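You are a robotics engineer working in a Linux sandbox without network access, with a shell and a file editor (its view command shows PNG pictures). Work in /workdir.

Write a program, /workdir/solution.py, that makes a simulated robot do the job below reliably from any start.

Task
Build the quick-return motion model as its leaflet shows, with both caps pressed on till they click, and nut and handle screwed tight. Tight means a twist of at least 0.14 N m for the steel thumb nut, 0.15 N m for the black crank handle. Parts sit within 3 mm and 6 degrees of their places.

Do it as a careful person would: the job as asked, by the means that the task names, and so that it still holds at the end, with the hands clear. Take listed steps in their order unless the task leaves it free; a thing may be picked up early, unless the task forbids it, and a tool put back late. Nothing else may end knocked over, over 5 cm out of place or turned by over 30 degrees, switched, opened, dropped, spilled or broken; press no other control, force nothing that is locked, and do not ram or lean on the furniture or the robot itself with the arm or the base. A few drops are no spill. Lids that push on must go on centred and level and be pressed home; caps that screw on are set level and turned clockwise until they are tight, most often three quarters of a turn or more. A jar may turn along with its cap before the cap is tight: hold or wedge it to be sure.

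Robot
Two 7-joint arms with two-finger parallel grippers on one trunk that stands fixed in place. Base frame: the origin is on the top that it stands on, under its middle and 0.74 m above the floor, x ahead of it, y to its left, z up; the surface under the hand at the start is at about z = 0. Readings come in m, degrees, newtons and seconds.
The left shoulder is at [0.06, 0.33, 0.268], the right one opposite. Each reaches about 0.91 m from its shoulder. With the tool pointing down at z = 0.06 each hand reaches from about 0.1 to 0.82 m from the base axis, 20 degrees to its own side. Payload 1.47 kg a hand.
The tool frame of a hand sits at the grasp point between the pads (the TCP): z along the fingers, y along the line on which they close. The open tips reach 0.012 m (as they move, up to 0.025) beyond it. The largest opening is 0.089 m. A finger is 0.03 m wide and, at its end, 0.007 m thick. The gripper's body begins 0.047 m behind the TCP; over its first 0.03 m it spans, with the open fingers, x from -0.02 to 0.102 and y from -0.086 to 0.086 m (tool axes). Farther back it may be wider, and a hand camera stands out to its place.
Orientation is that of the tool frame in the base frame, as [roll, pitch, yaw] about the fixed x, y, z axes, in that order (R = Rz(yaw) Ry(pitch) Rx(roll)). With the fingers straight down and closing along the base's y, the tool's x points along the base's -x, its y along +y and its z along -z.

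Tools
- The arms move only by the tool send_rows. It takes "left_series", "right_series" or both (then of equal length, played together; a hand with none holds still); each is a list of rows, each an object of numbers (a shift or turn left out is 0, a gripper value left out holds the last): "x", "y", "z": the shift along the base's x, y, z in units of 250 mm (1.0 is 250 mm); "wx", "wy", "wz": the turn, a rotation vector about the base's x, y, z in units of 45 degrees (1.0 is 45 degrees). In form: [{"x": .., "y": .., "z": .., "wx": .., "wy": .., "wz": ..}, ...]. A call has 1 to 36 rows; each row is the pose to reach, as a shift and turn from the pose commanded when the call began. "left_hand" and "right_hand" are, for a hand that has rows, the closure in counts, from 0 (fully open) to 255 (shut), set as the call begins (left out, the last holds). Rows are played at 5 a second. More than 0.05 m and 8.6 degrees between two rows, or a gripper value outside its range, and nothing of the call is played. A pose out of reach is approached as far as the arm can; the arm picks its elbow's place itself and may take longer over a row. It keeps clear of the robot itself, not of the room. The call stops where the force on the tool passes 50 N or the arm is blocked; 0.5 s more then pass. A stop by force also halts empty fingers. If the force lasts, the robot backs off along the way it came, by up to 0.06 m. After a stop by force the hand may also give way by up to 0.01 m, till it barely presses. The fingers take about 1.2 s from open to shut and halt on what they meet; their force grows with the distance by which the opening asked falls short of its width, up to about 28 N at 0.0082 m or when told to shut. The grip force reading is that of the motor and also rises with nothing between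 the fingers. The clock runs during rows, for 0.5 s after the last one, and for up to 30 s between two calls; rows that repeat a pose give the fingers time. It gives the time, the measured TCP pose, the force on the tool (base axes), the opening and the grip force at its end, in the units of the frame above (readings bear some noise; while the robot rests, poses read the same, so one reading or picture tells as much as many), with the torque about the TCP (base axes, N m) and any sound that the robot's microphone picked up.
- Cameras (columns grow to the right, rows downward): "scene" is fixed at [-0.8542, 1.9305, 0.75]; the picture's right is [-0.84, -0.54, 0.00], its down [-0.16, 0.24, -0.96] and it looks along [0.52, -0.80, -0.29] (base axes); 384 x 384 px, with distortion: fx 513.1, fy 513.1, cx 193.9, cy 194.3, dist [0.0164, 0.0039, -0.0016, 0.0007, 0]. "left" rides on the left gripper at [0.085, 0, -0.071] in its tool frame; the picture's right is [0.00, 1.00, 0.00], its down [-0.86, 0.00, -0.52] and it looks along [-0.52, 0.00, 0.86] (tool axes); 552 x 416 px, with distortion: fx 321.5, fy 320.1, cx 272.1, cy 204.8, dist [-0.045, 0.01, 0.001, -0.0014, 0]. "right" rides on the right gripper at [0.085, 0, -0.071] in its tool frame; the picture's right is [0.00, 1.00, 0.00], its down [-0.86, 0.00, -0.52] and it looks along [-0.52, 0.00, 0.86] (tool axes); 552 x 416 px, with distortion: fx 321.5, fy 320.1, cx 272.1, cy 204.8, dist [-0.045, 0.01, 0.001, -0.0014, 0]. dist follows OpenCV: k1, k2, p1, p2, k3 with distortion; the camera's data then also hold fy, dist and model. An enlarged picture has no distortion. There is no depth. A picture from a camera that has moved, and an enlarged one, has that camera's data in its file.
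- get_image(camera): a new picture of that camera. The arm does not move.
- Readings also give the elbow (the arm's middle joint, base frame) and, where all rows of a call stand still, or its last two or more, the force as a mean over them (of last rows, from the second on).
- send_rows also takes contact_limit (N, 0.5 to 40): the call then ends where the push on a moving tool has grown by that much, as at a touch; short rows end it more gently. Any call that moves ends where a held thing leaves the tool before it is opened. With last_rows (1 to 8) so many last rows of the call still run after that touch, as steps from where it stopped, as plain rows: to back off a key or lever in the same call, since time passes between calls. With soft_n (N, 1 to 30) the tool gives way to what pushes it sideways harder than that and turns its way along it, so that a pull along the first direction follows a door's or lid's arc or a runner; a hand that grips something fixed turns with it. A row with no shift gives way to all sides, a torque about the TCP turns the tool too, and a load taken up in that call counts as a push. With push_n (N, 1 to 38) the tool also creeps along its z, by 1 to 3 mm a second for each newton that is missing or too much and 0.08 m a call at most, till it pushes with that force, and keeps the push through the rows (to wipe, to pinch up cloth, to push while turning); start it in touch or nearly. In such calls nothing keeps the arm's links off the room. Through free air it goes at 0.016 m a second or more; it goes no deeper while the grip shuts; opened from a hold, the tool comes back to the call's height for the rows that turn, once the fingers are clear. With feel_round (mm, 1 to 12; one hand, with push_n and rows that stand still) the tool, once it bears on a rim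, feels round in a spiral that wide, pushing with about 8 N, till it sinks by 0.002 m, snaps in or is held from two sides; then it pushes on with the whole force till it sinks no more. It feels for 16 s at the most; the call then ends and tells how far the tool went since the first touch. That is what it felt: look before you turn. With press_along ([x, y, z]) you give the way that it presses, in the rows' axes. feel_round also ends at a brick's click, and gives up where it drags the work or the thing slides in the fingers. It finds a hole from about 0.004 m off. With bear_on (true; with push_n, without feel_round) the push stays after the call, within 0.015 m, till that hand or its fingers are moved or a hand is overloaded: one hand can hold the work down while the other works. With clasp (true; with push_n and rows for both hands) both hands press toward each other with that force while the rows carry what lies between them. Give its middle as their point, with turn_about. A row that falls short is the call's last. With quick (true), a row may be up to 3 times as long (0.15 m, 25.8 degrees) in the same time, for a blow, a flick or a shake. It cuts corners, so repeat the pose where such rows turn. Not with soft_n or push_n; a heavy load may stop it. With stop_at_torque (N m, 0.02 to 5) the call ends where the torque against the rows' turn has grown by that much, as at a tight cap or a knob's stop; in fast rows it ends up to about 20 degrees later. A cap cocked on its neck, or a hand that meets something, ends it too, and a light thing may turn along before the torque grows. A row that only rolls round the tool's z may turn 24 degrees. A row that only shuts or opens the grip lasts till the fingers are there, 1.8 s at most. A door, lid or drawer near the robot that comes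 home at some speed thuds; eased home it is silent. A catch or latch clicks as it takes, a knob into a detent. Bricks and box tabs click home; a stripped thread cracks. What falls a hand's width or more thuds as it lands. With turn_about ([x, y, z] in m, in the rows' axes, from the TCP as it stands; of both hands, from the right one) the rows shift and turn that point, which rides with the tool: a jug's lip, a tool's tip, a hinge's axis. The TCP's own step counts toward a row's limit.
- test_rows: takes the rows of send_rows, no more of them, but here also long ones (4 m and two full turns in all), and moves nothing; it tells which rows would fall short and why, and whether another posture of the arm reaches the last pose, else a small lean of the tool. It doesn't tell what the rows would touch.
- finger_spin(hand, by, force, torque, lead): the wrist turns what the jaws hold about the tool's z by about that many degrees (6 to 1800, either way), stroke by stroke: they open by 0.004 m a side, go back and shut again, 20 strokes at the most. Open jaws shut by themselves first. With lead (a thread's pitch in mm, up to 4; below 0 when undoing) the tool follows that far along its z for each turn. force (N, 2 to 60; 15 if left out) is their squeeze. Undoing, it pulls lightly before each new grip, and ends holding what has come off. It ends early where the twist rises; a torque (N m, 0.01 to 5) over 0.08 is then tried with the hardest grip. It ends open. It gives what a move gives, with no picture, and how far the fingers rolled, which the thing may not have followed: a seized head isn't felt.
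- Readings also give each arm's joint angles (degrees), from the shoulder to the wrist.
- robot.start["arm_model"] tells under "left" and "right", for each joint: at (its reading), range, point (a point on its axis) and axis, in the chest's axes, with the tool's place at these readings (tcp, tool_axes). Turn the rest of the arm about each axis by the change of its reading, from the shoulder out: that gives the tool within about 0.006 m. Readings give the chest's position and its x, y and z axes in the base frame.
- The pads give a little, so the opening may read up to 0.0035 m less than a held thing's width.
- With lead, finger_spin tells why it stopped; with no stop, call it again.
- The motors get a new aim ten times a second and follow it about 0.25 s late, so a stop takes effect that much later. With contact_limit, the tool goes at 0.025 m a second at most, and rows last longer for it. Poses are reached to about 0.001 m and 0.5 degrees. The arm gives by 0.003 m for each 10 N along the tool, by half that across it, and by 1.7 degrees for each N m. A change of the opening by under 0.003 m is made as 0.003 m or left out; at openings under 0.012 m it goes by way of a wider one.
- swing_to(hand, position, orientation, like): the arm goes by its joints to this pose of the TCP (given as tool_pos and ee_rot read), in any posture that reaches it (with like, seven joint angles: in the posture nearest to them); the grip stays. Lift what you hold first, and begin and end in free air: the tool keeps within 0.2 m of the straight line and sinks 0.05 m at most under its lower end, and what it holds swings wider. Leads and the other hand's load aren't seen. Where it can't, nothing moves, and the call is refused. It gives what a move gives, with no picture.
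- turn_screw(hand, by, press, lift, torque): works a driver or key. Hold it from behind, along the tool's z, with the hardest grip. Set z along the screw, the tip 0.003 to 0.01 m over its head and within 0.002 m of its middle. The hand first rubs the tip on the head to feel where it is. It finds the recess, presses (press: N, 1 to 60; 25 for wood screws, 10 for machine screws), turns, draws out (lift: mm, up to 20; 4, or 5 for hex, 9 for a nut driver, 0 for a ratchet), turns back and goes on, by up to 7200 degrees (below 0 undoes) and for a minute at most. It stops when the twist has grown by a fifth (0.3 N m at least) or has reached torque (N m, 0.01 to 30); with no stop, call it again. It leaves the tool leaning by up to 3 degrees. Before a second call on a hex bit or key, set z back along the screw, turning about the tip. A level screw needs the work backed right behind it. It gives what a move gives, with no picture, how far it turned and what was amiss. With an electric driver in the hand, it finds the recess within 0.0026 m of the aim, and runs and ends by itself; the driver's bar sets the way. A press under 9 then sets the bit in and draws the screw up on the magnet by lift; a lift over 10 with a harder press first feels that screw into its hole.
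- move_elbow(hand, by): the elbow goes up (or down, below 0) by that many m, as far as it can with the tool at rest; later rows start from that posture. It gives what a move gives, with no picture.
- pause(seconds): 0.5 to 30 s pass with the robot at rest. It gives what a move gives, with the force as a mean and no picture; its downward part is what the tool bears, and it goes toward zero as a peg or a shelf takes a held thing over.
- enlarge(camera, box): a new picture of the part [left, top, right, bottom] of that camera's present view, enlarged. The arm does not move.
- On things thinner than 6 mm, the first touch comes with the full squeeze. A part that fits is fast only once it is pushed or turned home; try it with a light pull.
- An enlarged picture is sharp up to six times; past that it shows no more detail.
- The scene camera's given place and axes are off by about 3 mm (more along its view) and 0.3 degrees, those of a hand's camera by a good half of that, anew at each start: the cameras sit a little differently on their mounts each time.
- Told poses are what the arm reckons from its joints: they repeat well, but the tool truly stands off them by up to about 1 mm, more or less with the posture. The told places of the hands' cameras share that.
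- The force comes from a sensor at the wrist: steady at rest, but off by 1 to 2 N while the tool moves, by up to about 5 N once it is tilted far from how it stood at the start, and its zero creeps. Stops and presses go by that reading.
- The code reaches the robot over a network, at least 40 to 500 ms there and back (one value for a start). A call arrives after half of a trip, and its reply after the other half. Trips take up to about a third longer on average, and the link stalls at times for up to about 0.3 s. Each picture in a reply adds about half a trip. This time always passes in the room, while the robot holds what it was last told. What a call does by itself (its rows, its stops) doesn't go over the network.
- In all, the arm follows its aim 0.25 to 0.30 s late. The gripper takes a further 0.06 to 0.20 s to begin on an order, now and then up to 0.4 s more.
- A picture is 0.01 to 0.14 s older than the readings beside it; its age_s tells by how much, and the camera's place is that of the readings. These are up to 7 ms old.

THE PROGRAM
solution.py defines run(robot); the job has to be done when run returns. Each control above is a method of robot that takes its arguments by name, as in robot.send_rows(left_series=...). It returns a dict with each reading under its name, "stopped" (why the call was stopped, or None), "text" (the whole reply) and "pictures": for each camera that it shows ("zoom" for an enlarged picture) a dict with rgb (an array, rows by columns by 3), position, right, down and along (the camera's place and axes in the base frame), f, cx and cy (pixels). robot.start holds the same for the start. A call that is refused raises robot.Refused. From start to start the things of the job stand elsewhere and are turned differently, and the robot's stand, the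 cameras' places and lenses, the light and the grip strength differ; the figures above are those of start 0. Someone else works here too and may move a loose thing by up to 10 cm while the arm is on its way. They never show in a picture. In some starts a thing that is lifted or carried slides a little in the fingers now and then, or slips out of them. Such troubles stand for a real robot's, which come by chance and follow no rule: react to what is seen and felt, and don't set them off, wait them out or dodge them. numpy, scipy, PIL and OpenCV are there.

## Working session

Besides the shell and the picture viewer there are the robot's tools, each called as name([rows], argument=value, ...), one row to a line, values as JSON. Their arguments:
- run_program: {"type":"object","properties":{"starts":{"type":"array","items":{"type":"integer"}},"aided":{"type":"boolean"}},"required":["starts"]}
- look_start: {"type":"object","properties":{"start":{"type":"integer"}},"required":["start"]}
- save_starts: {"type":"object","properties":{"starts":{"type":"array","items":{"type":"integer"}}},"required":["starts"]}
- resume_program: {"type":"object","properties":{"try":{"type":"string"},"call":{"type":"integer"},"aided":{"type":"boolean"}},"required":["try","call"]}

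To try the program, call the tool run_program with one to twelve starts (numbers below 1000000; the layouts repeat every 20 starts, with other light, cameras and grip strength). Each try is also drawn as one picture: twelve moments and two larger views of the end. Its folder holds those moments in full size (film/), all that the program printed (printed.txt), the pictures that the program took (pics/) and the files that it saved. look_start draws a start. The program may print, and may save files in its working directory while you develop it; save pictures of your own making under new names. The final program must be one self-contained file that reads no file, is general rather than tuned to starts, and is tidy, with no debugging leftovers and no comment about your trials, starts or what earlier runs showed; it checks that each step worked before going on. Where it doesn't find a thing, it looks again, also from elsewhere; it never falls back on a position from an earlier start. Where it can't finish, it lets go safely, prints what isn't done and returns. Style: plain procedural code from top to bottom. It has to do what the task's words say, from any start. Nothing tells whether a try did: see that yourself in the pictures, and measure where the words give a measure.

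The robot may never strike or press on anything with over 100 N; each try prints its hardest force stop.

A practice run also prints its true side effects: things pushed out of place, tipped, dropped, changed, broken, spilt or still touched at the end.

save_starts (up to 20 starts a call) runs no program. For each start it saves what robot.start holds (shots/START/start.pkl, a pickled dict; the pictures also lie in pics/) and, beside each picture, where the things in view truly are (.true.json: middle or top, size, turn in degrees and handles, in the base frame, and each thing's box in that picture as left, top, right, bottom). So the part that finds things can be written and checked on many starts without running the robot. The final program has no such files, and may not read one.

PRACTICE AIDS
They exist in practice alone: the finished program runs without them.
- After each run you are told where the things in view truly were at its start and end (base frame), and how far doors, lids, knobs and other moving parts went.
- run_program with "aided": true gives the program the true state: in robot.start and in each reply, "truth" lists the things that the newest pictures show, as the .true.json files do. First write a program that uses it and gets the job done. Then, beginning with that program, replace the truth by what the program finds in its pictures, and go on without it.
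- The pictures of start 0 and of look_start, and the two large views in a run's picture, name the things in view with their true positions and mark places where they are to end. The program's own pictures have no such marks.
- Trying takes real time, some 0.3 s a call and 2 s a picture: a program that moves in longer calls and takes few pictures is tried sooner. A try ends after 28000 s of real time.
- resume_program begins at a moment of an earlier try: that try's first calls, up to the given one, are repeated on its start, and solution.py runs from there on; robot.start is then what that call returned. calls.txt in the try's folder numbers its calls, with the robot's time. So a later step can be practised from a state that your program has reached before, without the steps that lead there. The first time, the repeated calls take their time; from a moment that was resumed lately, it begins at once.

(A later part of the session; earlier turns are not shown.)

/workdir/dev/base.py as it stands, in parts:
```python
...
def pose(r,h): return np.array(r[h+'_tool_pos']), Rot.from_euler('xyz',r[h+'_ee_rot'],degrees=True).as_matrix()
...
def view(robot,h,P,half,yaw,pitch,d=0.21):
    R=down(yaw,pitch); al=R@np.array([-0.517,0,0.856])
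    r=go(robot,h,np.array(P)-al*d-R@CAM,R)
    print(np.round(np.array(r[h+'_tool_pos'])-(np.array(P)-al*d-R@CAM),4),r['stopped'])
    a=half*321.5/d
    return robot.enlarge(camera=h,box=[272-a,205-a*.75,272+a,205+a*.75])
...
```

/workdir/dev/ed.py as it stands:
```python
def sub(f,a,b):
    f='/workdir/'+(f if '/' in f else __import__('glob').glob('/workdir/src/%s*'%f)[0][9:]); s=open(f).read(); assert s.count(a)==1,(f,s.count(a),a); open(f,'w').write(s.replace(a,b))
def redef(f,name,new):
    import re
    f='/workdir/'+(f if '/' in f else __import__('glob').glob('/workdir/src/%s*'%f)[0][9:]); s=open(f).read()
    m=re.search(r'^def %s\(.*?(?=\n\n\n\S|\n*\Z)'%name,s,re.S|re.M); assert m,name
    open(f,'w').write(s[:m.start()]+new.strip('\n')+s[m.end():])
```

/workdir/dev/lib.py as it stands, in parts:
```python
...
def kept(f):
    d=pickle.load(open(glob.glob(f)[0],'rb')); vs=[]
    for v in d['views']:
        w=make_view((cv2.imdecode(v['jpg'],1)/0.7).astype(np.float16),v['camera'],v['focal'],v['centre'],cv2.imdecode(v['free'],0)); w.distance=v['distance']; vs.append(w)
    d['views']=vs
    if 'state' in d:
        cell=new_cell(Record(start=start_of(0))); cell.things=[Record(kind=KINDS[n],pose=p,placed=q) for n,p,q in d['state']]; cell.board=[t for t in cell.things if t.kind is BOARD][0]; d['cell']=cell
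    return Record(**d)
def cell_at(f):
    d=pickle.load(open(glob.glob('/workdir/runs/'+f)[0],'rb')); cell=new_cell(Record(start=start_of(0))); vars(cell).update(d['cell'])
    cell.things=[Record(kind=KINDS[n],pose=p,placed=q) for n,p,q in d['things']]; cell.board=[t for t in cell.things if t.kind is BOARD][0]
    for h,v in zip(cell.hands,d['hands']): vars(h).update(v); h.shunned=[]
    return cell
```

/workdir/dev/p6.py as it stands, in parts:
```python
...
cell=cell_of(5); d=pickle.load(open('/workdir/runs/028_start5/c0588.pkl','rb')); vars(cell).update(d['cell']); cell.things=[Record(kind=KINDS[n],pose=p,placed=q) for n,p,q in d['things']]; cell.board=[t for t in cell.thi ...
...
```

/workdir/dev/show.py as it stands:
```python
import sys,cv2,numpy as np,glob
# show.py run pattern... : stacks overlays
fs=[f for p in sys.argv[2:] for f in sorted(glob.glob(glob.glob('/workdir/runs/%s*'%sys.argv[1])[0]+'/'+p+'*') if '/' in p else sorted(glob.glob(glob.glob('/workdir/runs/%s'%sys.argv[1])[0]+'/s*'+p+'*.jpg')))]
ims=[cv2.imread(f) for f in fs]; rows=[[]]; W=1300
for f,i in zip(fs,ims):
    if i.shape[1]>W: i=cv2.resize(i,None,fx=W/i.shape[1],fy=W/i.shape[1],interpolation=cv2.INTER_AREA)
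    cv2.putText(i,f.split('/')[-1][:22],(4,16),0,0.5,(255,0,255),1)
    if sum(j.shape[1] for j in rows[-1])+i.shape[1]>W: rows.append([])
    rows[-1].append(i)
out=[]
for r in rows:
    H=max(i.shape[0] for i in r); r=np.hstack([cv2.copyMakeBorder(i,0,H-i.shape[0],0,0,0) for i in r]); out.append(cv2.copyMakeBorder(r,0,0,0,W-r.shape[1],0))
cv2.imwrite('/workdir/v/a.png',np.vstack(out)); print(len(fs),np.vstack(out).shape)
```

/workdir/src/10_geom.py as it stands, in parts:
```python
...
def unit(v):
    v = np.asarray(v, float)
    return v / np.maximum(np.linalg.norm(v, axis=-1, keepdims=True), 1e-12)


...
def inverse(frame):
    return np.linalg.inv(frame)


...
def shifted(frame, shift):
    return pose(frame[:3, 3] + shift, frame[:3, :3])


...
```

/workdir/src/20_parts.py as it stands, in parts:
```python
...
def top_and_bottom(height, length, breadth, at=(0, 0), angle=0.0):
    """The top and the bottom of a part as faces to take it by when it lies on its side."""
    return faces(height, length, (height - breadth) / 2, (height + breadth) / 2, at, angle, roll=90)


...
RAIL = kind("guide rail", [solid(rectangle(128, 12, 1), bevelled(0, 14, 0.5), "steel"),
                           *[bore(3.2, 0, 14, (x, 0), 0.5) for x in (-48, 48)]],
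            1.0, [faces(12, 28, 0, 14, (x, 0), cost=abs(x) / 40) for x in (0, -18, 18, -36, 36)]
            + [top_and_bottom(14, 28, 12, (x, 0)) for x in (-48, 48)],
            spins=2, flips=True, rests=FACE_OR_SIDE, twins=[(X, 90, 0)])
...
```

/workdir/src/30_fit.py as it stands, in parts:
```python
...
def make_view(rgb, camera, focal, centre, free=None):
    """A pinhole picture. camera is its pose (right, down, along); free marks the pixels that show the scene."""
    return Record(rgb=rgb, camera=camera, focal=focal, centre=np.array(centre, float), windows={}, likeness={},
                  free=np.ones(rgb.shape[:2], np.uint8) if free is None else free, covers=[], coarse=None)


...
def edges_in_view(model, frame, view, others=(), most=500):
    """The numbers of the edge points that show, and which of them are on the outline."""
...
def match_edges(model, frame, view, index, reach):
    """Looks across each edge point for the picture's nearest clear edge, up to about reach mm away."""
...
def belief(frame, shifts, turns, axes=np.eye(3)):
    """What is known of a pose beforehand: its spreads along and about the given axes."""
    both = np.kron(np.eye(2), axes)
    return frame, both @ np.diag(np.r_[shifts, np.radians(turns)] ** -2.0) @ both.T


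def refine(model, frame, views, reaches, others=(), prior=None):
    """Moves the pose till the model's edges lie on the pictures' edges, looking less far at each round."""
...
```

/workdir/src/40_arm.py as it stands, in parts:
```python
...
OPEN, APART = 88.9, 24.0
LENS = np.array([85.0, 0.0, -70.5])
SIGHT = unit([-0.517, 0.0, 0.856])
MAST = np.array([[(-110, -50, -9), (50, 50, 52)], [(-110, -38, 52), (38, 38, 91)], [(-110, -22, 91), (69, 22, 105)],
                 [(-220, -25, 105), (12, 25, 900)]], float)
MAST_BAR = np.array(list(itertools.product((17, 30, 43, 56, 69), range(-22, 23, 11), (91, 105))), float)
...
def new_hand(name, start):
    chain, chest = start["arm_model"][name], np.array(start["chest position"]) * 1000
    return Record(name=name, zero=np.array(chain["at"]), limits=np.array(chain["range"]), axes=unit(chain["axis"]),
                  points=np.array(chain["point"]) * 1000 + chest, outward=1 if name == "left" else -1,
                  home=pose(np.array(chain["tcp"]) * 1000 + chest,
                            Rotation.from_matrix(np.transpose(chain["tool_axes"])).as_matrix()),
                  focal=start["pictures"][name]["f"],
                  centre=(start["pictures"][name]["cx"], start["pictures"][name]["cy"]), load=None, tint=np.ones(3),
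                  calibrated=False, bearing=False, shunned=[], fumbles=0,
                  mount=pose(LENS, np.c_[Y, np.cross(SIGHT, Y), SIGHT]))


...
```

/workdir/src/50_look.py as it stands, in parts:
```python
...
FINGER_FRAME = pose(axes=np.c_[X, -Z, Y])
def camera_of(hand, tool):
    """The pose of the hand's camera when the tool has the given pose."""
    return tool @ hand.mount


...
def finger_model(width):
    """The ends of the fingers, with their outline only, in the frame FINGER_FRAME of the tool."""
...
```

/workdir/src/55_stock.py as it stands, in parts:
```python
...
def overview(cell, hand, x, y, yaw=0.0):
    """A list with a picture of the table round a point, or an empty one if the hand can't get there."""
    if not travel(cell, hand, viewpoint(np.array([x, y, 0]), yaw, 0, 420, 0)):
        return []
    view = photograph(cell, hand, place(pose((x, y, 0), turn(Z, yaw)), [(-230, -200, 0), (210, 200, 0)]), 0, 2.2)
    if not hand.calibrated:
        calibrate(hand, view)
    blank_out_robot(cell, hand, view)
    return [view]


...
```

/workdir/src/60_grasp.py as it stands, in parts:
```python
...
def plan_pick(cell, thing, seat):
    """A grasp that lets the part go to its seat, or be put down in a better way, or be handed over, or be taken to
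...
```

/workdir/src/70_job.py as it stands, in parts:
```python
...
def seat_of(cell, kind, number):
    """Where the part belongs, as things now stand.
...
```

View /workdir/v/a.png

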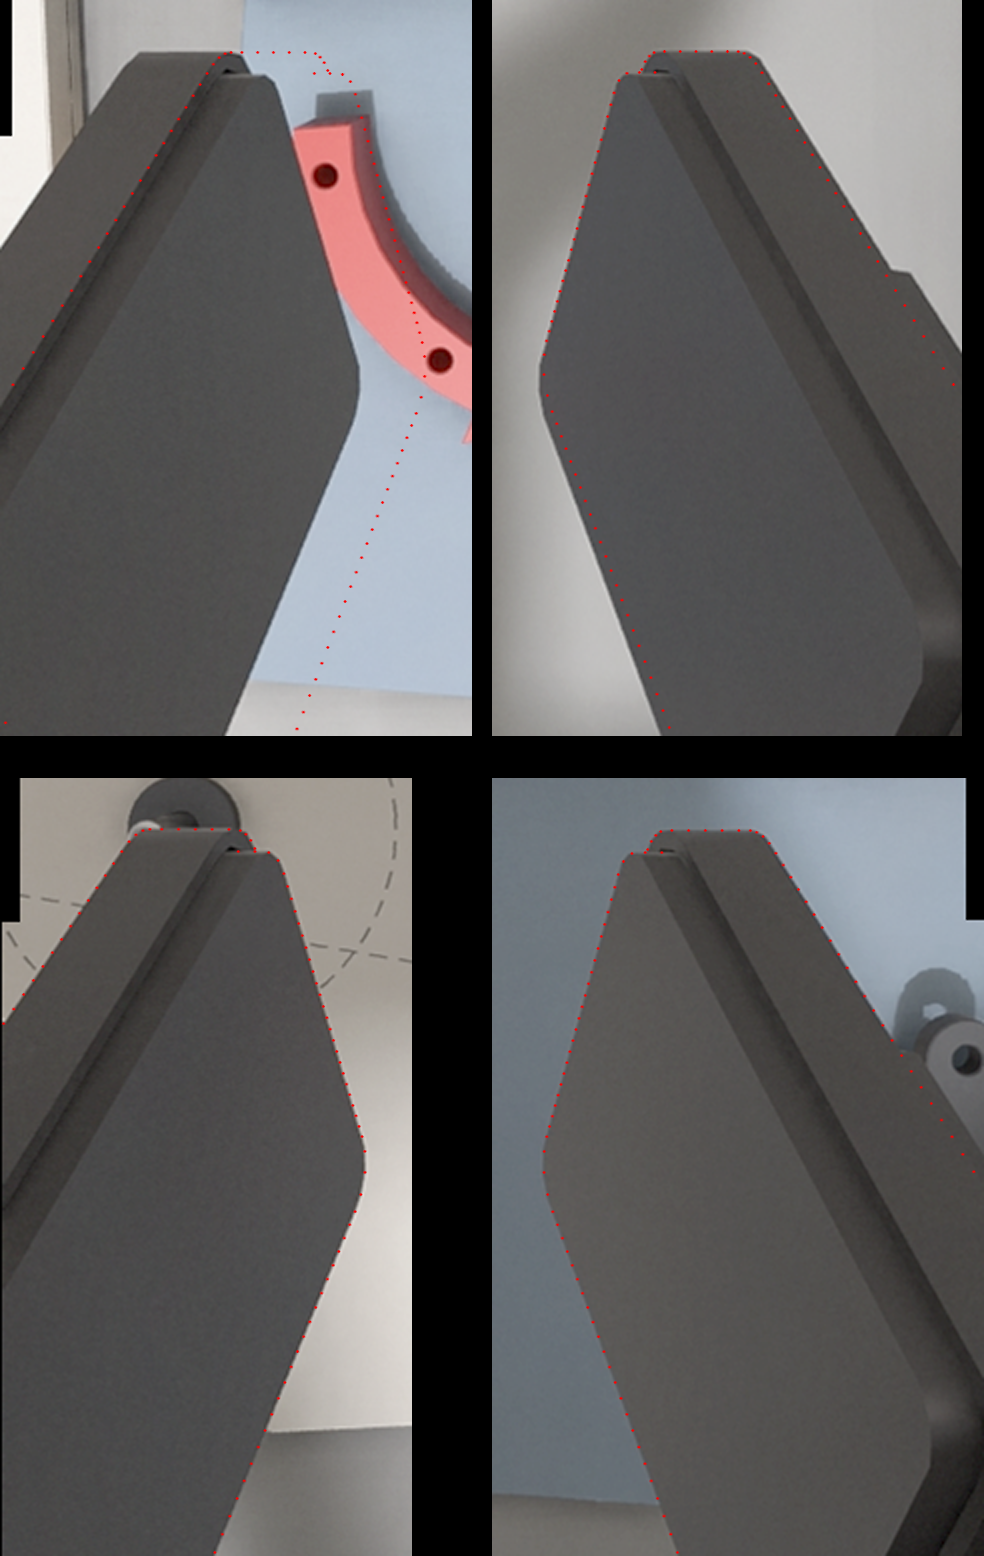

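```bash
cd /workdir && cat > /tmp/e.py <<'EOF'
exec(open('/workdir/dev/ed.py').read())
redef('50','calibrate','''
def fit_fingers(view, shift):
    """The merit and the pose of the open fingers in a view in the tool's frame, sought from the given shift."""
    fingers, frame = finger_model(OPEN), shifted(FINGER_FRAME, shift)
    frame = refine(fingers, frame, [view], (4, 2, 1), prior=belief(FINGER_FRAME, (5, 5, 5), (0.1, 0.1, 0.1)))
    frame = refine(fingers, frame, [view], (0.5, 0.3, 0.2), prior=belief(FINGER_FRAME, (3, 3, 3), (0.5, 0.5, 0.5)))
    m = match_edges(fingers, frame, view, edges_in_view(fingers, frame, view)[0], 0.3)
    return np.average(m.clear * np.exp(-0.5 * (m.miss / 0.1) ** 2), weights=m.length), frame


def calibrate(hand, view):
    """Learns from a picture of the table and the open fingers how the camera sits and what tint it has."""
    own = make_view(view.rgb, MOUNT, view.focal, view.centre, view.free)
    merit, seen = max((fit_fingers(own, shift) for shift in [0 * X, *(3 * np.eye(3)), *(-3 * np.eye(3))]),
                      key=lambda fit: fit[0])
    if merit > hand.calibration:
        hand.calibration, hand.mount = merit, FINGER_FRAME @ inverse(seen) @ MOUNT
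    colours = view.rgb[:len(view.rgb) * 3 // 5:8, ::8].reshape(-1, 3).astype(float) + 5
    warmth = colours[:, 0] / colours[:, 2]
    grey = colours[(warmth > np.percentile(warmth, 55)) & (warmth < np.percentile(warmth, 90))]
    cast = np.median(grey / grey[:, 1:2], axis=0) / (1.02, 1.0, 0.97)
    view.rgb, view.camera, hand.tint = np.float16(view.rgb / cast), camera_of(hand, hand.tool), hand.tint * cast
''')
sub('40','''SIGHT = unit([-0.517, 0.0, 0.856])
''','''SIGHT = unit([-0.517, 0.0, 0.856])
MOUNT = pose(LENS, np.c_[Y, np.cross(SIGHT, Y), SIGHT])
''')
sub('40','''                  calibrated=False, bearing=False, shunned=[], fumbles=0,
                  mount=pose(LENS, np.c_[Y, np.cross(SIGHT, Y), SIGHT]))''','''                  mount=MOUNT, calibration=0.0, bearing=False, shunned=[], fumbles=0)''')
sub('55','if not hand.calibrated:','if hand.calibration < 0.62:')
EOF
python3 /tmp/e.py; grep -n calibrated src/* dev/t_log.py dev/lib.py; cat > dev/q30.py <<'EOF'
import sys; args=sys.argv[1:]
exec(open('/workdir/dev/lib.py').read())
fs=sorted(glob.glob('/workdir/runs/0[345]*/k*survey.pkl')); print(len(fs))
for f in fs[int(args[0])::2]:
    d=kept(f); out=[]; t=time.time()
    for i,v in enumerate(d.views[:4]):
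        own=make_view(v.rgb,MOUNT,v.focal,v.centre)
        fits=[fit_fingers(own,s) for s in [0 * X, *(3 * np.eye(3)), *(-3 * np.eye(3))]]
        b=max(fits,key=lambda x:x[0]); good=[np.linalg.norm((x[1]-b[1])[:3,3])<0.3 for x in fits]
        out.append('%.2f/%d%s%s'%(b[0],sum(good),'' if good[0] else '!',''.join('(%.2f)'%x[0] for x,g in zip(fits,good) if not g and x[0]>0.5)))
    print(f.split('/')[3][:12],*out,'%.1f'%((time.time()-t)/4),flush=True)
EOF
(python3 dev/q30.py 0 > /tmp/a0 & python3 dev/q30.py 1 > /tmp/a1; wait); cat /tmp/a0 /tmp/a1
```

```text
54
035_start43 0.89/4 0.85/6 0.83/2! 0.84/6 0.1
035_start46 0.83/7 0.84/7 0.81/7 0.84/6 0.1
035_start49 0.86/7 0.83/7 0.84/7 0.85/7 0.1
036_start42 0.86/7 0.84/7 0.81/6 0.82/7 0.1
036_start51 0.85/7 0.78/7 0.80/6 0.80/7 0.1
036_start53 0.88/4 0.81/7 0.83/5 0.85/7 0.1
037_start54 0.86/6 0.80/7 0.84/6 0.84/7 0.1
037_start56 0.82/6 0.80/7 0.78/6 0.84/7 0.1
037_start58 0.85/6 0.81/7 0.81/6 0.82/7 0.1
038_start60 0.84/5 0.85/3! 0.83/6 0.85/6 0.1
038_start75 0.80/7 0.79/6 0.80/7 0.81/7 0.1
038_start77 0.84/7 0.79/7 0.83/7 0.80/7 0.1
040_start65 0.87/7 0.80/7 0.76/5 0.84/7 0.1
040_start87 0.83/7 0.78/7 0.79/7 0.83/7 0.1
040_start97 0.86/7 0.80/7 0.83/7 0.81/7 0.1
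046_start100 0.82/5 0.83/7 0.82/7 0.82/6 0.1
046_start103 0.84/7 0.83/4 0.80/7 0.81/6 0.1
046_start105 0.87/7 0.80/7 0.80/7 0.83/7 0.1
046_start109 0.84/7 0.82/7 0.83/7 0.84/6 0.1
048_start101 0.85/7 0.81/7 0.83/7 0.83/7 0.1
048_start111 0.85/7 0.84/3 0.81/7 0.83/4 0.1
048_start113 0.86/7 0.82/7 0.79/7 0.85/7 0.1
048_start116 0.84/6 0.81/7 0.78/6 0.85/7 0.1
050_start107 0.83/7 0.82/7 0.82/6 0.86/7 0.1
050_start117 0.86/7 0.83/7 0.83/7 0.83/7 0.1
050_start121 0.87/3! 0.80/7 0.78/6 0.84/6 0.1
050_start126 0.81/7 0.82/7 0.82/7 0.84/7 0.1
54
035_start44 0.84/7 0.78/7 0.82/7 0.84/7 0.1
035_start47 0.86/7 0.80/7 0.81/7 0.85/7 0.1
035_start50 0.84/7 0.83/7 0.81/5 0.85/7 0.1
036_start48 0.87/7 0.82/7 0.84/6 0.84/7 0.1
036_start52 0.74/5 0.84/7 0.66/5 0.82/7 0.1
036_start63 0.84/6 0.85/7 0.82/7 0.83/7 0.1
037_start55 0.83/7 0.83/7 0.81/7 0.84/7 0.1
037_start57 0.84/7 0.84/7 0.83/7 0.82/7 0.1
037_start59 0.84/6 0.84/6 0.82/7 0.84/7 0.1
038_start61 0.84/6 0.80/7 0.81/7 0.84/7 0.1
038_start76 0.85/6 0.80/5 0.71/6 0.82/7 0.1
038_start78 0.87/3 0.82/7 0.84/3 0.85/7 0.1
040_start83 0.84/7 0.85/6 0.80/7 0.83/5 0.1
040_start88 0.85/6 0.82/7 0.82/5 0.84/7 0.1
040_start98 0.87/4 0.83/7 0.83/5 0.83/7 0.1
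046_start102 0.84/6 0.83/7 0.78/6 0.84/7 0.1
046_start104 0.84/7 0.80/7 0.83/7 0.85/7 0.1
046_start106 0.84/7 0.85/6 0.80/7 0.86/4 0.1
046_start110 0.85/7 0.82/7 0.80/7 0.86/7 0.1
048_start108 0.84/7 0.78/7 0.81/6 0.83/7 0.1
048_start112 0.83/7 0.73/5 0.79/7 0.76/7 0.1
048_start114 0.86/7 0.79/7 0.82/7 0.82/7 0.1
048_start119 0.84/7 0.85/7 0.82/7 0.83/7 0.1
050_start115 0.78/7 0.81/7 0.82/7 0.82/7 0.1
050_start118 0.87/5 0.82/7 0.83/5 0.83/7 0.1
050_start122 0.84/7 0.84/7 0.76/7 0.85/6 0.1
050_start132 0.77/7 0.84/7 0.72/6 0.83/7 0.1
```

```bash
cd /workdir && cat src/60_grasp.py src/65_handle.py
```

```text
# ---------------------------------------------------------------- choosing grasps

HOVER, SPARE = 45.0, 20.0
BACK = pose((0, 0, -HOVER))
OPENINGS = ((18, 3.0, 0.0), (11, 1.5, 0.5), (7, 0.3, 1.3))


def tilt_of(frame):
    """How far a thing leans from upright."""
    return angle_between(frame[:3, 2], Z)


def lean_of(tool):
    """How far the tool leans from pointing down."""
    return 180 - tilt_of(tool)


def grasps_of(kind):
    """Ways to hold such a thing: the tool's poses in its frame, the widths between the pads and the costs."""
    if kind.grasps is None:
        sideways = (0,) if kind in (NUT, HANDLE) else (0, -5, 5, -9, 9)
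        offsets = np.array(list(itertools.product(sideways, [0], (-2.5, -1, 0.5, 1.5, 2.5, 3.5, 4.5, 6, 8, 11, 14))))
        frames, widths, costs = [], [], []
        for face, side, pitch in itertools.product(kind.grips, (0, 180), range(0, 360, 15)):
            axes = pointing_down(side, pitch)
            spots = (face.spots @ axes)[None] + offsets[:, None] * (1, 1, -1)
            cover = (ramp(np.abs(spots[..., 0]), 15.7, 13.7) * ramp(spots[..., 2], -0.7, -2.7)).mean(1)
            for offset, share in zip(offsets[cover > 0.25], cover[cover > 0.25]):
                frames.append(face.frame @ pose(axes @ (-offset[0], 0, offset[2] - finger_tip(face.width)), axes))
                widths.append(face.width)
                costs.append(face.cost + 2 * (1 - share) + abs(offset[0]) / 15 + abs(offset[2] - 7) / 30)
        kind.grasps = np.array(frames), np.array(widths), np.array(costs)
    return kind.grasps


def bearing_pose(cell, angle, height):
    """The pose of a hand whose shut fingers stand so high over the slotted arm, beside its pivot."""
    arm = next(thing for thing in cell.things if thing.kind is ARM)
    return pose(place(arm.pose, (24, 0, 8 + finger_tip(0) + height)), pointing_down(heading(arm.pose[:3, 0]) + angle))


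def bearing_postures(cell, hand):
    """The joint angles with which the hand can bear on the slotted arm, by the angle that it makes with the arm."""
    postures = {angle: reach(cell, hand, bearing_pose(cell, angle, 0), 0, stops=[(bearing_pose(cell, angle, HOVER), OPEN)])
                for angle in range(0, 360, 45)}
    return {angle: joints for angle, joints in postures.items() if joints is not None}


def steadying(hand, joints, width, helper, postures):
    """The angle of the helper's bearing posture that leaves most room for the hand's posture and above it, or None.

    Before the part is gripped, more room is asked for.
    """
    above, holding = posture(hand, shifted(arm_chain(hand, joints)[0], HOVER * Z), joints, slack=0), altered(hand, width=width)
    gaps = {angle: min(arms_gap(holding, joints, helper, bearing), arms_gap(holding, above, helper, bearing) + 10)
            for angle, bearing in postures.items() if above is not None}
    return max((angle for angle in gaps if gaps[angle] > APART + (9 if hand.load is None else 4)), default=None,
               key=lambda angle: min(gaps[angle], 90) - abs(postures[angle][6]) / 10)


def from_feet(cell, point):
    """The level offset of the point from the nearest of the robot's three feet."""
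    return min(((point - foot) * (1, 1, 0) for foot in [np.zeros(3)] + [hand.points[0] for hand in cell.hands]),
               key=np.linalg.norm)


def reach_checker(cell):
    """A test of whether a hand can work at a pose, which doesn't try poses close to one that it has turned down."""
    refused, bearings = set(), functools.cache(lambda helper: bearing_postures(cell, helper))

    def can_reach(hand, tool, width, seat=None):
        helped, helper = seat is not None and seat.hold_down, other_hand(cell, hand)
        grain = 4 if helped or np.linalg.norm(from_feet(cell, tool[:3, 3])) < 200 else 25
        key = (hand.name, seat is None, *np.round(tool[:3, 3] / grain), *np.round(tool[:3, :2].ravel() * 8))
        if key not in refused:
            stops = [(shifted(tool, HOVER * Z), width), (tool @ BACK, OPEN if seat is None else width)]
            joints = reach(cell, hand, tool, width, 7, 0 if seat is None else SPARE, stops)
            if joints is None or (helped and not helper.bearing
                                  and steadying(hand, joints, width, helper, bearings(helper)) is None):
                refused.add(key)
        return key not in refused

    return can_reach


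def wrist_cost(hand, tool):
    """How awkward the tool's direction is for the arm."""
    outward = unit((tool[:3, 3] - hand.points[0]) * (1, 1, 0))
    far = np.linalg.norm(place(tool, (0, 0, -247)) - hand.points[0])
    return angle_between(tool[:3, 0] * (1, 1, 0), outward) / 250 + lean_of(tool) / 40 + max(far - 480, 0) / 300


def seating(hand, kind, in_hand, width, seat, around, can_reach):
    """The best way to bring a part that is held like this to its seat, or None; a tight fit of the hand costs more.

    It tells how the part is turned (alike) and how far above the seat the fingers have to let go (short).
    """
    def has_room(tool, rise, margin):
        return hand_gap(around, shifted(tool, rise * Z), width + seat.release, margin) > 0.7

    tools, best = [seat.pose @ alike @ inverse(in_hand) for alike in kind.alike], None
    for cost, number in sorted((wrist_cost(hand, tool), i) for i, tool in enumerate(tools) if lean_of(tool) < seat.lean):
        if best is not None and best.cost < cost + 0.2:
            break
        short = bisect.bisect(range(seat.short + 1), False, key=lambda rise: has_room(tools[number], rise, 0.3))
        if short <= seat.short:
            cost += 0.2 * short + (not has_room(tools[number], short + 2, 1.5))
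            if (best is None or cost < best.cost) and can_reach(hand, tools[number], width + seat.release, seat):
                best = Record(cost=cost, alike=kind.alike[number], short=short)
    return best


def clutter_map(cell, things):
    """A tree of the points, seen from above, that are taken by the things and the leaflet."""
    leaflet = place(cell.leaflet, np.linspace(-1, 1, 80)[:, None] * cell.leaflet_reach * Y)
    return cKDTree(np.vstack([surroundings(things).points, leaflet])[:, :2])


def free_spot(cell, thing):
    """The point near the motion board that has the most room for the thing, away from where it was put in vain."""
    others = [other for other in standing(cell) if other is not thing]
    points = np.array(list(itertools.product(range(230, 461, 10), cell.middle + np.arange(-430, 431, 10), [0])), float)
    points[:, 2] = floor_under(others, points)
    off_feet = [np.linalg.norm(from_feet(cell, point)) - 110 for point in points]
    room = np.minimum(clutter_map(cell, others).query(points[:, :2])[0], off_feet) - (thing.kind.model.radius - 15)
    merit = np.minimum(room, 60) + 5 * np.minimum(room - 20, 0)
    merit -= np.abs(points[:, 1] - cell.middle) / 25 + np.abs(points[:, 0] - 370) / 15
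    merit -= sum(40 * (np.linalg.norm(points - spot, axis=1) < 150) for spot in cell.spots[:-1])
    spans = np.array([np.linalg.norm((points - hand.points[0])[:, :2], axis=1) for hand in cell.hands])
    return points[np.argmax(merit - 1000 * ((points[:, 2] > TRAY_TOP) | (spans.max(0) > 720) | (spans.min(0) < 250)))]


def laying(hand, kind, in_hand, width, tilt, spot, around, can_reach):
    """The best way to put a part that is held like this down on the spot so that it comes to rest at the tilt."""
    outward, ways = unit((spot - hand.points[0]) * (1, 1, 0)), []
    for lean in range(-45, 66, 5):
        axes = pointing_down(0, lean) @ in_hand[:3, :3]
        off = abs(angle_between(axes[:, 2], Z) - tilt)
        if off < 26:
            tool = pose(-pointing_down(0, lean) @ place(in_hand, kind.model.centre), pointing_down(0, lean))
            part = place(tool @ in_hand, kind.cloud)[:, 2].min()
            fingers = place(tool, box_corners(hand_boxes(round(width))))[..., 2].min() + 1.6 * abs(np.sin(np.radians(2 * lean)))
            fall = max(0.0, part - fingers + 1)
            for yaw in heading(outward) + np.arange(-150, 151, 30) if fall < 6 else ():
                turned = pose(spot + Z * (fall - part), turn(Z, yaw)) @ tool
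                awkward = angle_between((turned @ in_hand)[:3, 2], -outward) / 120 if tilt else 0
                ways.append(Record(cost=off / 20 + fall / 3 + awkward + wrist_cost(hand, turned), tool=turned))
    return next((way for way in sorted(ways, key=lambda way: way.cost)[:25]
                 if hand_gap(around, shifted(way.tool, 4 * Z), width + 12, 2) > 1.5 and can_reach(hand, way.tool, width + 12)),
                None)


def offering(hand, kind, in_hand, width, can_reach):
    """The best way to hold a part out by one end, upright, for the other hand to take; or None."""
    if place(in_hand, kind.model.centre)[0] > -35:
        return None
    tools = [pose((x, 0, 200), turn(Z, yaw)) @ alike @ inverse(in_hand)
             for x in (380, 340) for yaw in (0, 20, -20, 40, -40) for alike in kind.alike]
    ways = [Record(cost=angle_between(tool[:3, 2], unit(tool[:3, 3] - hand.points[0]) - hand.outward * Y) / 60, tool=tool)
            for tool in tools]
    return next((way for way in sorted(ways, key=lambda way: way.cost)[:12] if can_reach(hand, way.tool, width)), None)


def opening_for(thing, frame, width, around, tier):
    """Whether the hand can come in and close on the thing with the opening and the margin of the tier."""
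    extra, margin, _ = OPENINGS[tier]
    own, tool = place(inverse(frame), thing.kind.cloud), thing.pose @ frame
    return (hand_gap(around, tool, width) > 1.2
            and all(hand_gap(around, tool @ pose((0, 0, -back)), width + extra, margin) > 1.2 for back in (0, 15, 35))
            and box_gaps(hand_boxes(round(width + 2)), own).min() > 0.2)


def choose_grasp(cell, thing, usable, purpose, can_reach):
    """The cheapest grasp among the usable ones; purpose(hand, in_hand, width) gives what comes of it, or None."""
    frames, widths, costs = grasps_of(thing.kind)
    tools = thing.pose @ frames
    numbers = np.flatnonzero(usable & (tools[:, 2, 2] < -0.35) & (np.abs(tools[:, 2, 1]) < 0.72))
    around = surroundings([other for other in standing(cell) if other is not thing], middle_of(thing))
    options = sorted((costs[i] + wrist_cost(hand, tools[i]) + 0.5 * hand.fumbles, i, side) for i in numbers
                     for side, hand in enumerate(cell.hands)
                     if hand.load is None and not hand.bearing and np.linalg.norm(tools[i, :3, 3] - hand.points[0]) < 820)
    best, least, sequels = None, 0.0, {}
    for cost, i, side in options:
        if best is not None and cost + least > best.cost - 0.1:
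            break
        hand, in_hand = cell.hands[side], inverse(frames[i])
        key = (side, *np.round(in_hand[:3, 0 if thing.kind.spins else 2:].ravel(), 2))
        if sequels.get(key, True) is None or not opening_for(thing, frames[i], widths[i], around, len(OPENINGS) - 1):
            continue
        extra, _, penalty = next(OPENINGS[tier] for tier in range(len(OPENINGS))
                                 if opening_for(thing, frames[i], widths[i], around, tier))
        if (best is None or cost + penalty + least < best.cost) and can_reach(hand, tools[i], widths[i] + extra):
            sequel = sequels[key] = sequels.get(key) or purpose(hand, in_hand, widths[i])
            if sequel is not None and (best is None or cost + penalty + sequel.cost < best.cost):
                least = 0.5 * sequel.cost
                best = Record(cost=cost + penalty + sequel.cost, hand=hand, frame=frames[i], width=widths[i],
                              opening=widths[i] + extra)
    return best


def next_rest(kind, frame):
    """The tilt at which to put a part down that can't go to its seat as it lies."""
    tilt = min(tilt_of(frame), 180 - tilt_of(frame)) if kind.flips else tilt_of(frame)
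    return 90 if tilt > 125 or (kind is PIN and tilt > 45) else 0


def plan_pick(cell, thing, seat):
    """A grasp that lets the part go to its seat, or be put down in a better way, or be handed over, or be taken to
    where there is more room."""
    def laid_at(tilt):
        return lambda hand, *held: laying(hand, kind, *held, tilt, spot, at_spot, can_reach)

    kind, can_reach = thing.kind, reach_checker(cell)
    others = [other for other in standing(cell) if other is not thing]
    frames, spot, better = grasps_of(kind)[0], free_spot(cell, thing), next_rest(kind, thing.pose)
    pitch = np.degrees(np.arccos(np.clip(np.abs(frames[:, 2, 2]) if kind.flips else -frames[:, 2, 2], -1, 1)))
    by_faces = np.abs(frames[:, 2, 1]) > 0.5
    at_seat, at_spot = surroundings(others, seat.pose[:3, 3]), surroundings(others, spot)
    astray = np.linalg.norm([spot, *cell.spots] - middle_of(thing), axis=1).min() > 60
    for usable, purpose in ((pitch < seat.lean, lambda hand, *held: seating(hand, kind, *held, seat, at_seat, can_reach)),
                            (~by_faces & (np.abs(pitch - better) < 91), laid_at(better)),
                            (by_faces, lambda hand, *held: offering(hand, kind, *held, can_reach)),
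                            (astray, laid_at(90 * round(tilt_of(thing.pose) / 90)))):
        plan = choose_grasp(cell, thing, usable, purpose, can_reach)
        if plan is not None:
            return plan
    return None


# ---------------------------------------------------------------- picking up and putting down

def adjust(cell, hand, goal):
    """A small, exact move by the joints."""
    joints = posture(hand, goal, hand.joints, slack=1)
    return joints is not None and follow(cell, hand, [(goal, joints)])


def advance(cell, hand, goal, way, slow, force):
    """Goes along the way till level with the goal, the last slow mm gently, or till the force is met.

    It tells how much is left.
    """
    def left():
        return (goal[:3, 3] - hand.tool[:3, 3]) @ way

    if left() < slow + 3 or not move(cell, hand, shifted(hand.tool, (left() - slow) * way), 4, contact_limit=force)["stopped"]:
        move(cell, hand, shifted(hand.tool, left() * way), 1, contact_limit=force)
    return left()


def press(cell, hand, force, rows, **options):
    """Pushes straight down with the force for so many rows."""
    return move(cell, hand, hand.tool, rest=rows - 1, push_n=force, press_along=[0, 0, -1], **options)


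def bear_down(cell, hand, force):
    """Pushes down with the finger tips and keeps the push, giving way sideways so as to drag nothing along."""
    press(cell, hand, force, 7, soft_n=1.5, bear_on=True)


def let_go(cell, hand, width):
    release(hand)
    set_fingers(cell, hand, width)


def withdraw(cell, hand, distance=HOVER):
    move(cell, hand, hand.tool @ pose((0, 0, -distance)), 12)


def lift_off(cell, hand):
    """Raises the empty hand clear of what it has touched, and opens it."""
    if hand.bearing:
        adjust(cell, hand, shifted(hand.tool, 1.5 * Z))  # a move by the joints takes the push off without dragging
    hand.bearing = False
    move(cell, hand, shifted(hand.tool, 25 * Z), 5)
    move(cell, hand, hand.tool @ BACK, 15, width=OPEN, rest=2)


def clear_after_slip(cell, thing):
    """Frees the hands after the part has slipped out; it counts as lying where it was last held."""
    if not over_model(standing(cell), middle_of(thing)[None])[0] or middle_of(thing)[2] > 80:
        thing.pose = shifted(thing.pose, -Z * height_over_floor(standing(cell), thing.kind, thing.pose))
    for hand in cell.hands:
        if hand.tool[2, 3] < 110:
            lift_off(cell, hand)
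        elif hand.width < OPEN - 5:
            set_fingers(cell, hand, OPEN)


def measure_load(cell, hand):
    """Measures from a picture how the part sits between the fingers.

    One picture tells little about distance, so a part that isn't where it was gripped is taken to have slid down.
    """
    model, width = hand.load.kind.model, round(hand.width)
    points = place(hand.in_hand, hand.load.kind.cloud[::10])
    view = photograph(cell, hand, place(hand.tool, points[np.abs(points[:, 0]) < 80]), 8, 4.5)
    view.camera, view.covers = hand.mount, [(finger_model(width), FINGER_FRAME)]
    for box in hand_boxes(width)[2:8]:
        blank_out(view, box_corners(box), 1)
    down = unit(-hand.tool[2, :3] * (1, 0, 1))

    def fit_from(guess, reaches, shifts, turns):
        prior = belief(hand.gripped, shifts, turns, np.c_[np.cross(Y, down), Y, down])
        frame = refine(model, guess, [view], reaches, prior=prior)
        return support(model, frame, [view]).edges, frame

    merit, best = fit_from(hand.in_hand, (1.2, 0.6, 0.35, 0.25), (0.6, 0.2, 1.2), (0.7, 1.5, 0.7))
    pads = Z * (finger_tip(width) - 5)
    for drop, pitch in itertools.product((0, 2.5, 5, 9), (-12, 0, 12) if merit < 0.45 else (0,)):
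        guess = shifted(turned_about(hand.gripped, pads, turn(Y, pitch)), drop * down)
        other, frame = fit_from(guess, (2.5, 1.2, 0.6, 0.35, 0.25), (0.5 + model.radius / 30, 0.3, 5), (1.5, 8, 1.5))
        if other > merit + 0.05:
            merit, best = other - 0.04, frame
    hand.in_hand = best


def grip(cell, thing, plan):
    """Closes the fingers on the part as planned; tells whether they hold it."""
    hand, model, others = plan.hand, thing.kind.model, screens(cell, thing)
    if not travel(cell, hand, thing.pose @ plan.frame @ BACK, thing.pose @ plan.frame, plan.opening):
        return False
    points = place(thing.pose, thing.kind.cloud[::10])
    view = look(cell, hand, points[np.linalg.norm(points - hand.tool[:3, 3], axis=1) < 110], 10, 4)
    frame = refine(model, thing.pose, [view], (2.5, 1.2, 0.6, 0.3), others, belief(thing.pose, (2, 2, 0.4), (1, 1, 2)))
    if support(model, frame, [view], others).edges < 0.25:
        return False
    thing.pose, goal = frame, frame @ plan.frame
    set_fingers(cell, hand, plan.opening)
    left = advance(cell, hand, goal, goal[:3, 2], 6, 5) if adjust(cell, hand, goal @ BACK) else HOVER
    if left < 3:
        if abs(hand.force[2]) > 2.5:
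            withdraw(cell, hand, 1)
        missed = place(inverse(hand.tool), goal[:3, 3]) * (1, 0, 1)
        set_fingers(cell, hand, 0)
        if -5 < hand.width - plan.width < 2:
            hand.load, hand.grip_width, hand.squeezed = thing, plan.width, hand.width
            hand.in_hand = hand.gripped = pose(missed) @ inverse(plan.frame)
            return True
        set_fingers(cell, hand, plan.opening)
    withdraw(cell, hand)
    set_fingers(cell, hand, OPEN)
    return False


def lift(cell, hand):
    move(cell, hand, shifted(hand.tool, 25 * Z), 3)
    move(cell, hand, shifted(hand.tool, 55 * Z), 12)
    measure_load(cell, hand)


def hand_over(cell, giver, seat):
    """Passes a part that is held by its top and bottom faces to the other hand; tells whether that hand got it."""
    thing = giver.load
    way = offering(giver, thing.kind, giver.in_hand, giver.grip_width, reach_checker(cell))
    if way is None or not travel(cell, giver, way.tool):
        return False
    release(giver)
    giver.bearing = True
    plan = plan_pick(cell, thing, seat)
    taken = plan is not None and grip(cell, thing, plan)
    giver.bearing = False
    if not taken:
        giver.load = thing
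        return False
    set_fingers(cell, giver, giver.grip_width + 30)
    withdraw(cell, giver, 80)
    set_fingers(cell, giver, OPEN)
    lift(cell, plan.hand)
    return True


def contacts_for(points, on_edge):
    """Where the shut finger tips can start to move these points along x: rows of (cost, place, run-up).

    They push at the side after a run-up, or, with none, drag at the top.
    """
    top, rows = points[points[:, 2] > points[:, 2].max() - 1].mean(0), []
    for aside in (0, -9, 9):
        met = points[np.abs(points[:, 1] - aside) < 17]
        levels = np.linspace(met[:, 2].min() + 2.5, met[:, 2].max() - 3.5, 3)[2 * on_edge:]
        rows += [(abs(aside) / 3 + 2 * rise, (met[:, 0].min() - 16, aside, level), 9) for rise, level in enumerate(levels)]
        rows += [] if on_edge else [(abs(aside) / 3 + 14, top + (ahead, aside, 0.5), 0) for ahead in (0, 7)]
    return rows


def tips_at(point, axes):
    """The pose of the tool with these axes that puts the lowest edge or face of its shut finger tips at the point."""
    return pose(point - axes @ (finger_tip(0) * Z - (15.5, 7, 0) * np.sign(axes[2].round(3))), axes)


def strokes_for(cell, thing, others):
    """Strokes that take a part to where it has more room, or topple one on edge; the most promising first.

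    Close to one of the robot's feet the tool may lean away from it.
    """
    centre, points = middle_of(thing) * (1, 1, 0), place(thing.pose, thing.kind.cloud[::3])
    clutter, floor, out, strokes = clutter_map(cell, others), floor_under(others, points).min(), from_feet(cell, centre), []
    on_edge = bool(abs(thing.pose[2, 2]) < 0.5 and np.ptp(points[:, 2]) > 1.4 * np.ptp(thing.kind.cloud[:, 2]))
    leaning = [turn(np.cross(Z, out), lean) @ pointing_down(heading(out) + yaw)
               for lean in (30, 45) for yaw in (0, 90, -90) if np.linalg.norm(out) < 170]
    for angle, length in itertools.product(range(0, 360, 15), (26, 48)):
        way, upright = turn(Z, angle) @ X, [pointing_down(angle + 90), pointing_down(angle - 90)]
        now, *rooms = [clutter.query((points + run * way)[:, :2])[0].min() for run in np.linspace(0, length, 5)]
        if floor_under(others, points + length * way).max() > floor or \
                not (on_edge or (rooms[-1] > 4 and min(rooms) > min(now, 3) - 1)):
            continue
        merit = (min(rooms[-1], 25) - 10 * (min(rooms) < now - 1) + min(np.linalg.norm(out + length * way), 170)
                 + 90 * on_edge * abs(way @ thing.pose[:3, 2]) - length / 5
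                 - sum(20 for spot in cell.shoved if np.linalg.norm(centre + length * way - spot) < 15))
        for cost, at, run_up in contacts_for((points - centre) @ turn(Z, angle), on_edge):
            for hand, axes in itertools.product(cell.hands, upright + leaning * (run_up == 0)):
                first = tips_at(centre + turn(Z, angle) @ at, axes)
                awkward = 5 * wrist_cost(hand, first) + 8 * (np.linalg.norm((centre - hand.points[0])[:2]) < 170)
                strokes.append(Record(cost=cost + awkward - merit, hand=hand, first=first, way=way, run_up=run_up,
                                      last=shifted(first, (length + run_up) * way)))
    return sorted(strokes, key=lambda stroke: stroke.cost)


def shove(cell, thing):
    """Shifts a part that no grasp suits with the shut fingers; tells whether there was a way to."""
    others, can_reach = [other for other in standing(cell) if other is not thing], reach_checker(cell)
    around = surroundings(others, middle_of(thing))
    for stroke in strokes_for(cell, thing, others):
        hand, first, last = stroke.hand, stroke.first, stroke.last
        if all(hand_gap(around, between(first, last, share), 0, 1) > 1.5 for share in (0, 0.33, 0.67, 1)) \
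                and can_reach(hand, first, 0) and can_reach(hand, last, 0) and travel(cell, hand, first @ BACK, first, 1):
            cell.shoved.append(middle_of(thing) * (1, 1, 0))
            set_fingers(cell, hand, 0)
            if advance(cell, hand, first, first[:3, 2], 6, 5) < 2:
                if stroke.run_up:
                    move(cell, hand, last, 1, contact_limit=6)
                else:
                    press(cell, hand, 4, 8)
                    move(cell, hand, shifted(hand.tool, (last - first)[:3, 3]), 1, push_n=4, press_along=[0, 0, -1])
                gone = (hand.tool - first)[:3, 3] @ stroke.way - stroke.run_up
                thing.pose = shifted(thing.pose, max(gone, 0) * stroke.way)
                move(cell, hand, shifted(hand.tool, -stroke.run_up / 3 * stroke.way + Z), 3)
            lift_off(cell, hand)
            return True
    return False


def put_down(cell, hand):
    """Puts the held part down on a free spot, turned toward upright as far as the hand can; tells whether it could."""
    thing, width, can_reach = hand.load, hand.grip_width, reach_checker(cell)
    spot = free_spot(cell, thing)
    around = surroundings(standing(cell), spot)
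    cell.spots.append(spot)
    for tilt in (90, 90, 180) if thing.kind is PIN else (0, 0, 0, 90, 180):
        for alike in thing.kind.alike[::len(thing.kind.alike) // 2] if thing.kind.flips else [np.eye(4)]:
            way = laying(hand, thing.kind, hand.in_hand @ alike, width, tilt, spot, around, can_reach)
            if way is not None and travel(cell, hand, shifted(way.tool, HOVER * Z), way.tool):
                advance(cell, hand, way.tool, -Z, 8, 4)
                let_go(cell, hand, width + 12)
                move(cell, hand, shifted(hand.tool, 8 * Z), 3)
                withdraw(cell, hand)
                set_fingers(cell, hand, OPEN)
                return True
    return False
```

```bash
cd /workdir && grep -n "def kept" -A14 dev/lib.py; grep -n "def cell_at" -A10 dev/lib.py; python3 dev/show.py 050_start121 0599
```

```text
73:def kept(f):
74-    d=pickle.load(open(glob.glob(f)[0],'rb')); vs=[]
75-    for v in d['views']:
76-        w=make_view((cv2.imdecode(v['jpg'],1)/0.7).astype(np.float16),v['camera'],v['focal'],v['centre'],cv2.imdecode(v['free'],0)); w.distance=v['distance']; vs.append(w)
77-    d['views']=vs
78-    if 'state' in d:
79-        cell=new_cell(Record(start=start_of(0))); cell.things=[Record(kind=KINDS[n],pose=p,placed=q) for n,p,q in d['state']]; cell.board=[t for t in cell.things if t.kind is BOARD][0]; d['cell']=cell
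80-    return Record(**d)
81-def cell_at(f):
82-    d=pickle.load(open(glob.glob('/workdir/runs/'+f)[0],'rb')); cell=new_cell(Record(start=start_of(0))); vars(cell).update(d['cell'])
83-    cell.things=[Record(kind=KINDS[n],pose=p,placed=q) for n,p,q in d['things']]; cell.board=[t for t in cell.things if t.kind is BOARD][0]
84-    for h,v in zip(cell.hands,d['hands']): vars(h).update(v); h.shunned=[]
85-    return cell
81:def cell_at(f):
82-    d=pickle.load(open(glob.glob('/workdir/runs/'+f)[0],'rb')); cell=new_cell(Record(start=start_of(0))); vars(cell).update(d['cell'])
83-    cell.things=[Record(kind=KINDS[n],pose=p,placed=q) for n,p,q in d['things']]; cell.board=[t for t in cell.things if t.kind is BOARD][0]
84-    for h,v in zip(cell.hands,d['hands']): vars(h).update(v); h.shunned=[]
85-    return cell
1 (465, 1300, 3)
```

View /workdir/v/a.png

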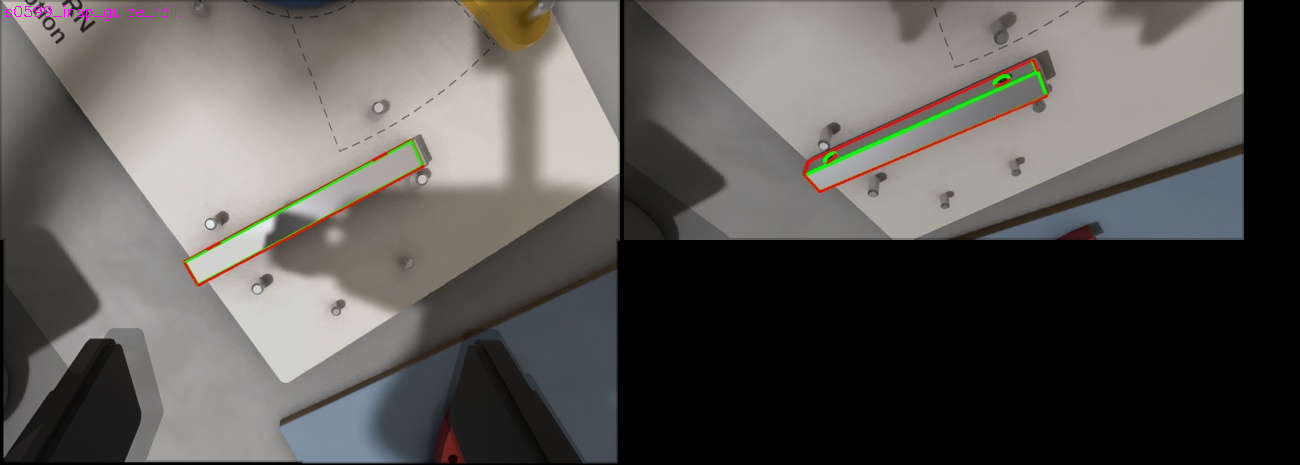

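```bash
cd /workdir && cat dev/drop.py; cat > /tmp/e.py <<'EOF'
exec(open('/workdir/dev/ed.py').read())
sub('20','[top_and_bottom(14, 28, 12, (x, 0)) for x in (-48, 48)]','[top_and_bottom(14, 28, 12, (x, 0)) for x in (-48, 0, 48)]')
EOF
python3 /tmp/e.py; cat > /tmp/t.py <<'EOF'
exec(open('/workdir/dev/lib.py').read())
d=kept('/workdir/runs/050_start121/k0599*'); c=cell_at('050_start121/c0377.pkl'); c.things=d.cell.things; c.board=d.cell.board
th=c.things[d.index]; th.pose=d.pose; t=time.time(); p=plan_pick(c,th,seat_of(c,RAIL,0)); print(p and (p.hand.name,p.cost,p.frame[:3,3],p.opening),time.time()-t)
EOF
python3 /tmp/t.py
```

```text
# random drops in the kinematic mock: drop.py seed count [kind..]
import sys
src=open('/workdir/dev/mock.py').read(); exec(src[:src.index("for s in map(int,sys.argv[1:]):")])
import signal
class Late(Exception): pass
def late(*a): raise Late
signal.signal(signal.SIGALRM,late)
def scene(seed):
    rng=np.random.default_rng(seed); s=int(rng.integers(20)); cell=cell_of(s); cell.robot=Mock(cell); cell.want=0; step=int(rng.integers(len(STEPS)))
    for k,n in STEPS[:step]:
        th=[t for t in cell.things if t.kind is k and not t.placed][0]; th.pose=seat_of(cell,k,n).pose; th.placed=True
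    k,n=STEPS[step]; th=[t for t in cell.things if t.kind is k and not t.placed][0]; seat=seat_of(cell,k,n); others=[o for o in standing(cell) if o is not th]; ar=surroundings(others)
    a,b=middle_of(th),seat.pose[:3,3]
    for _ in range(3000):
        p=a+(b-a)*rng.uniform(0,1)+rng.normal(0,45,3); rest=k.rests[rng.integers(len(k.rests))] if rng.uniform()<0.7 else k.rests[0]
        if k is PIN: rest=turn(X,90)
        R=turn(Z,rng.uniform(0,360))@rest; T=pose(p*(1,1,0)-R@k.model.centre,R); T=shifted(T,-Z*height_over_floor(others,k,T)); pts=place(T,k.cloud[::3]); fl=floor_under(others,pts)
        if on_table(cell,pts).all() and pts[:,0].min()>130 and np.ptp(fl)==0 and cKDTree(ar.points[ar.points[:,2]>fl[0]+0.5][:,:2]).query(pts[:,:2])[0].min()>1.5: th.pose=T; return s,cell,k,n,th
    return scene(seed+10**6)
if len(sys.argv)>2:
  seeds=range(int(sys.argv[1]),int(sys.argv[1])+int(sys.argv[2])) if sys.argv[1]!='x' else map(int,sys.argv[2:])
  for seed in seeds:
    s,cell,k,n,th=scene(seed); OUT.clear(); t=time.time(); at=middle_of(th).round(); tilt=tilt_of(th.pose); signal.alarm(120)
    try: r=fit_part(cell,k,n)
    except Late: r='LATE'
    signal.alarm(0); o=[]
    for x in OUT:
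        if x not in o[-4:]: o.append(x)
    print(seed,'ok' if r is True else 'FAIL %s'%r,'L%d'%s,k.name,'t%.0f'%tilt,at,'%.0fs'%(time.time()-t),' '.join(o)[:150],flush=True)
('right', np.float64(1.300895580478291), array([ 0.  , 20.96,  7.  ]), np.int64(32)) 4.5750885009765625
```

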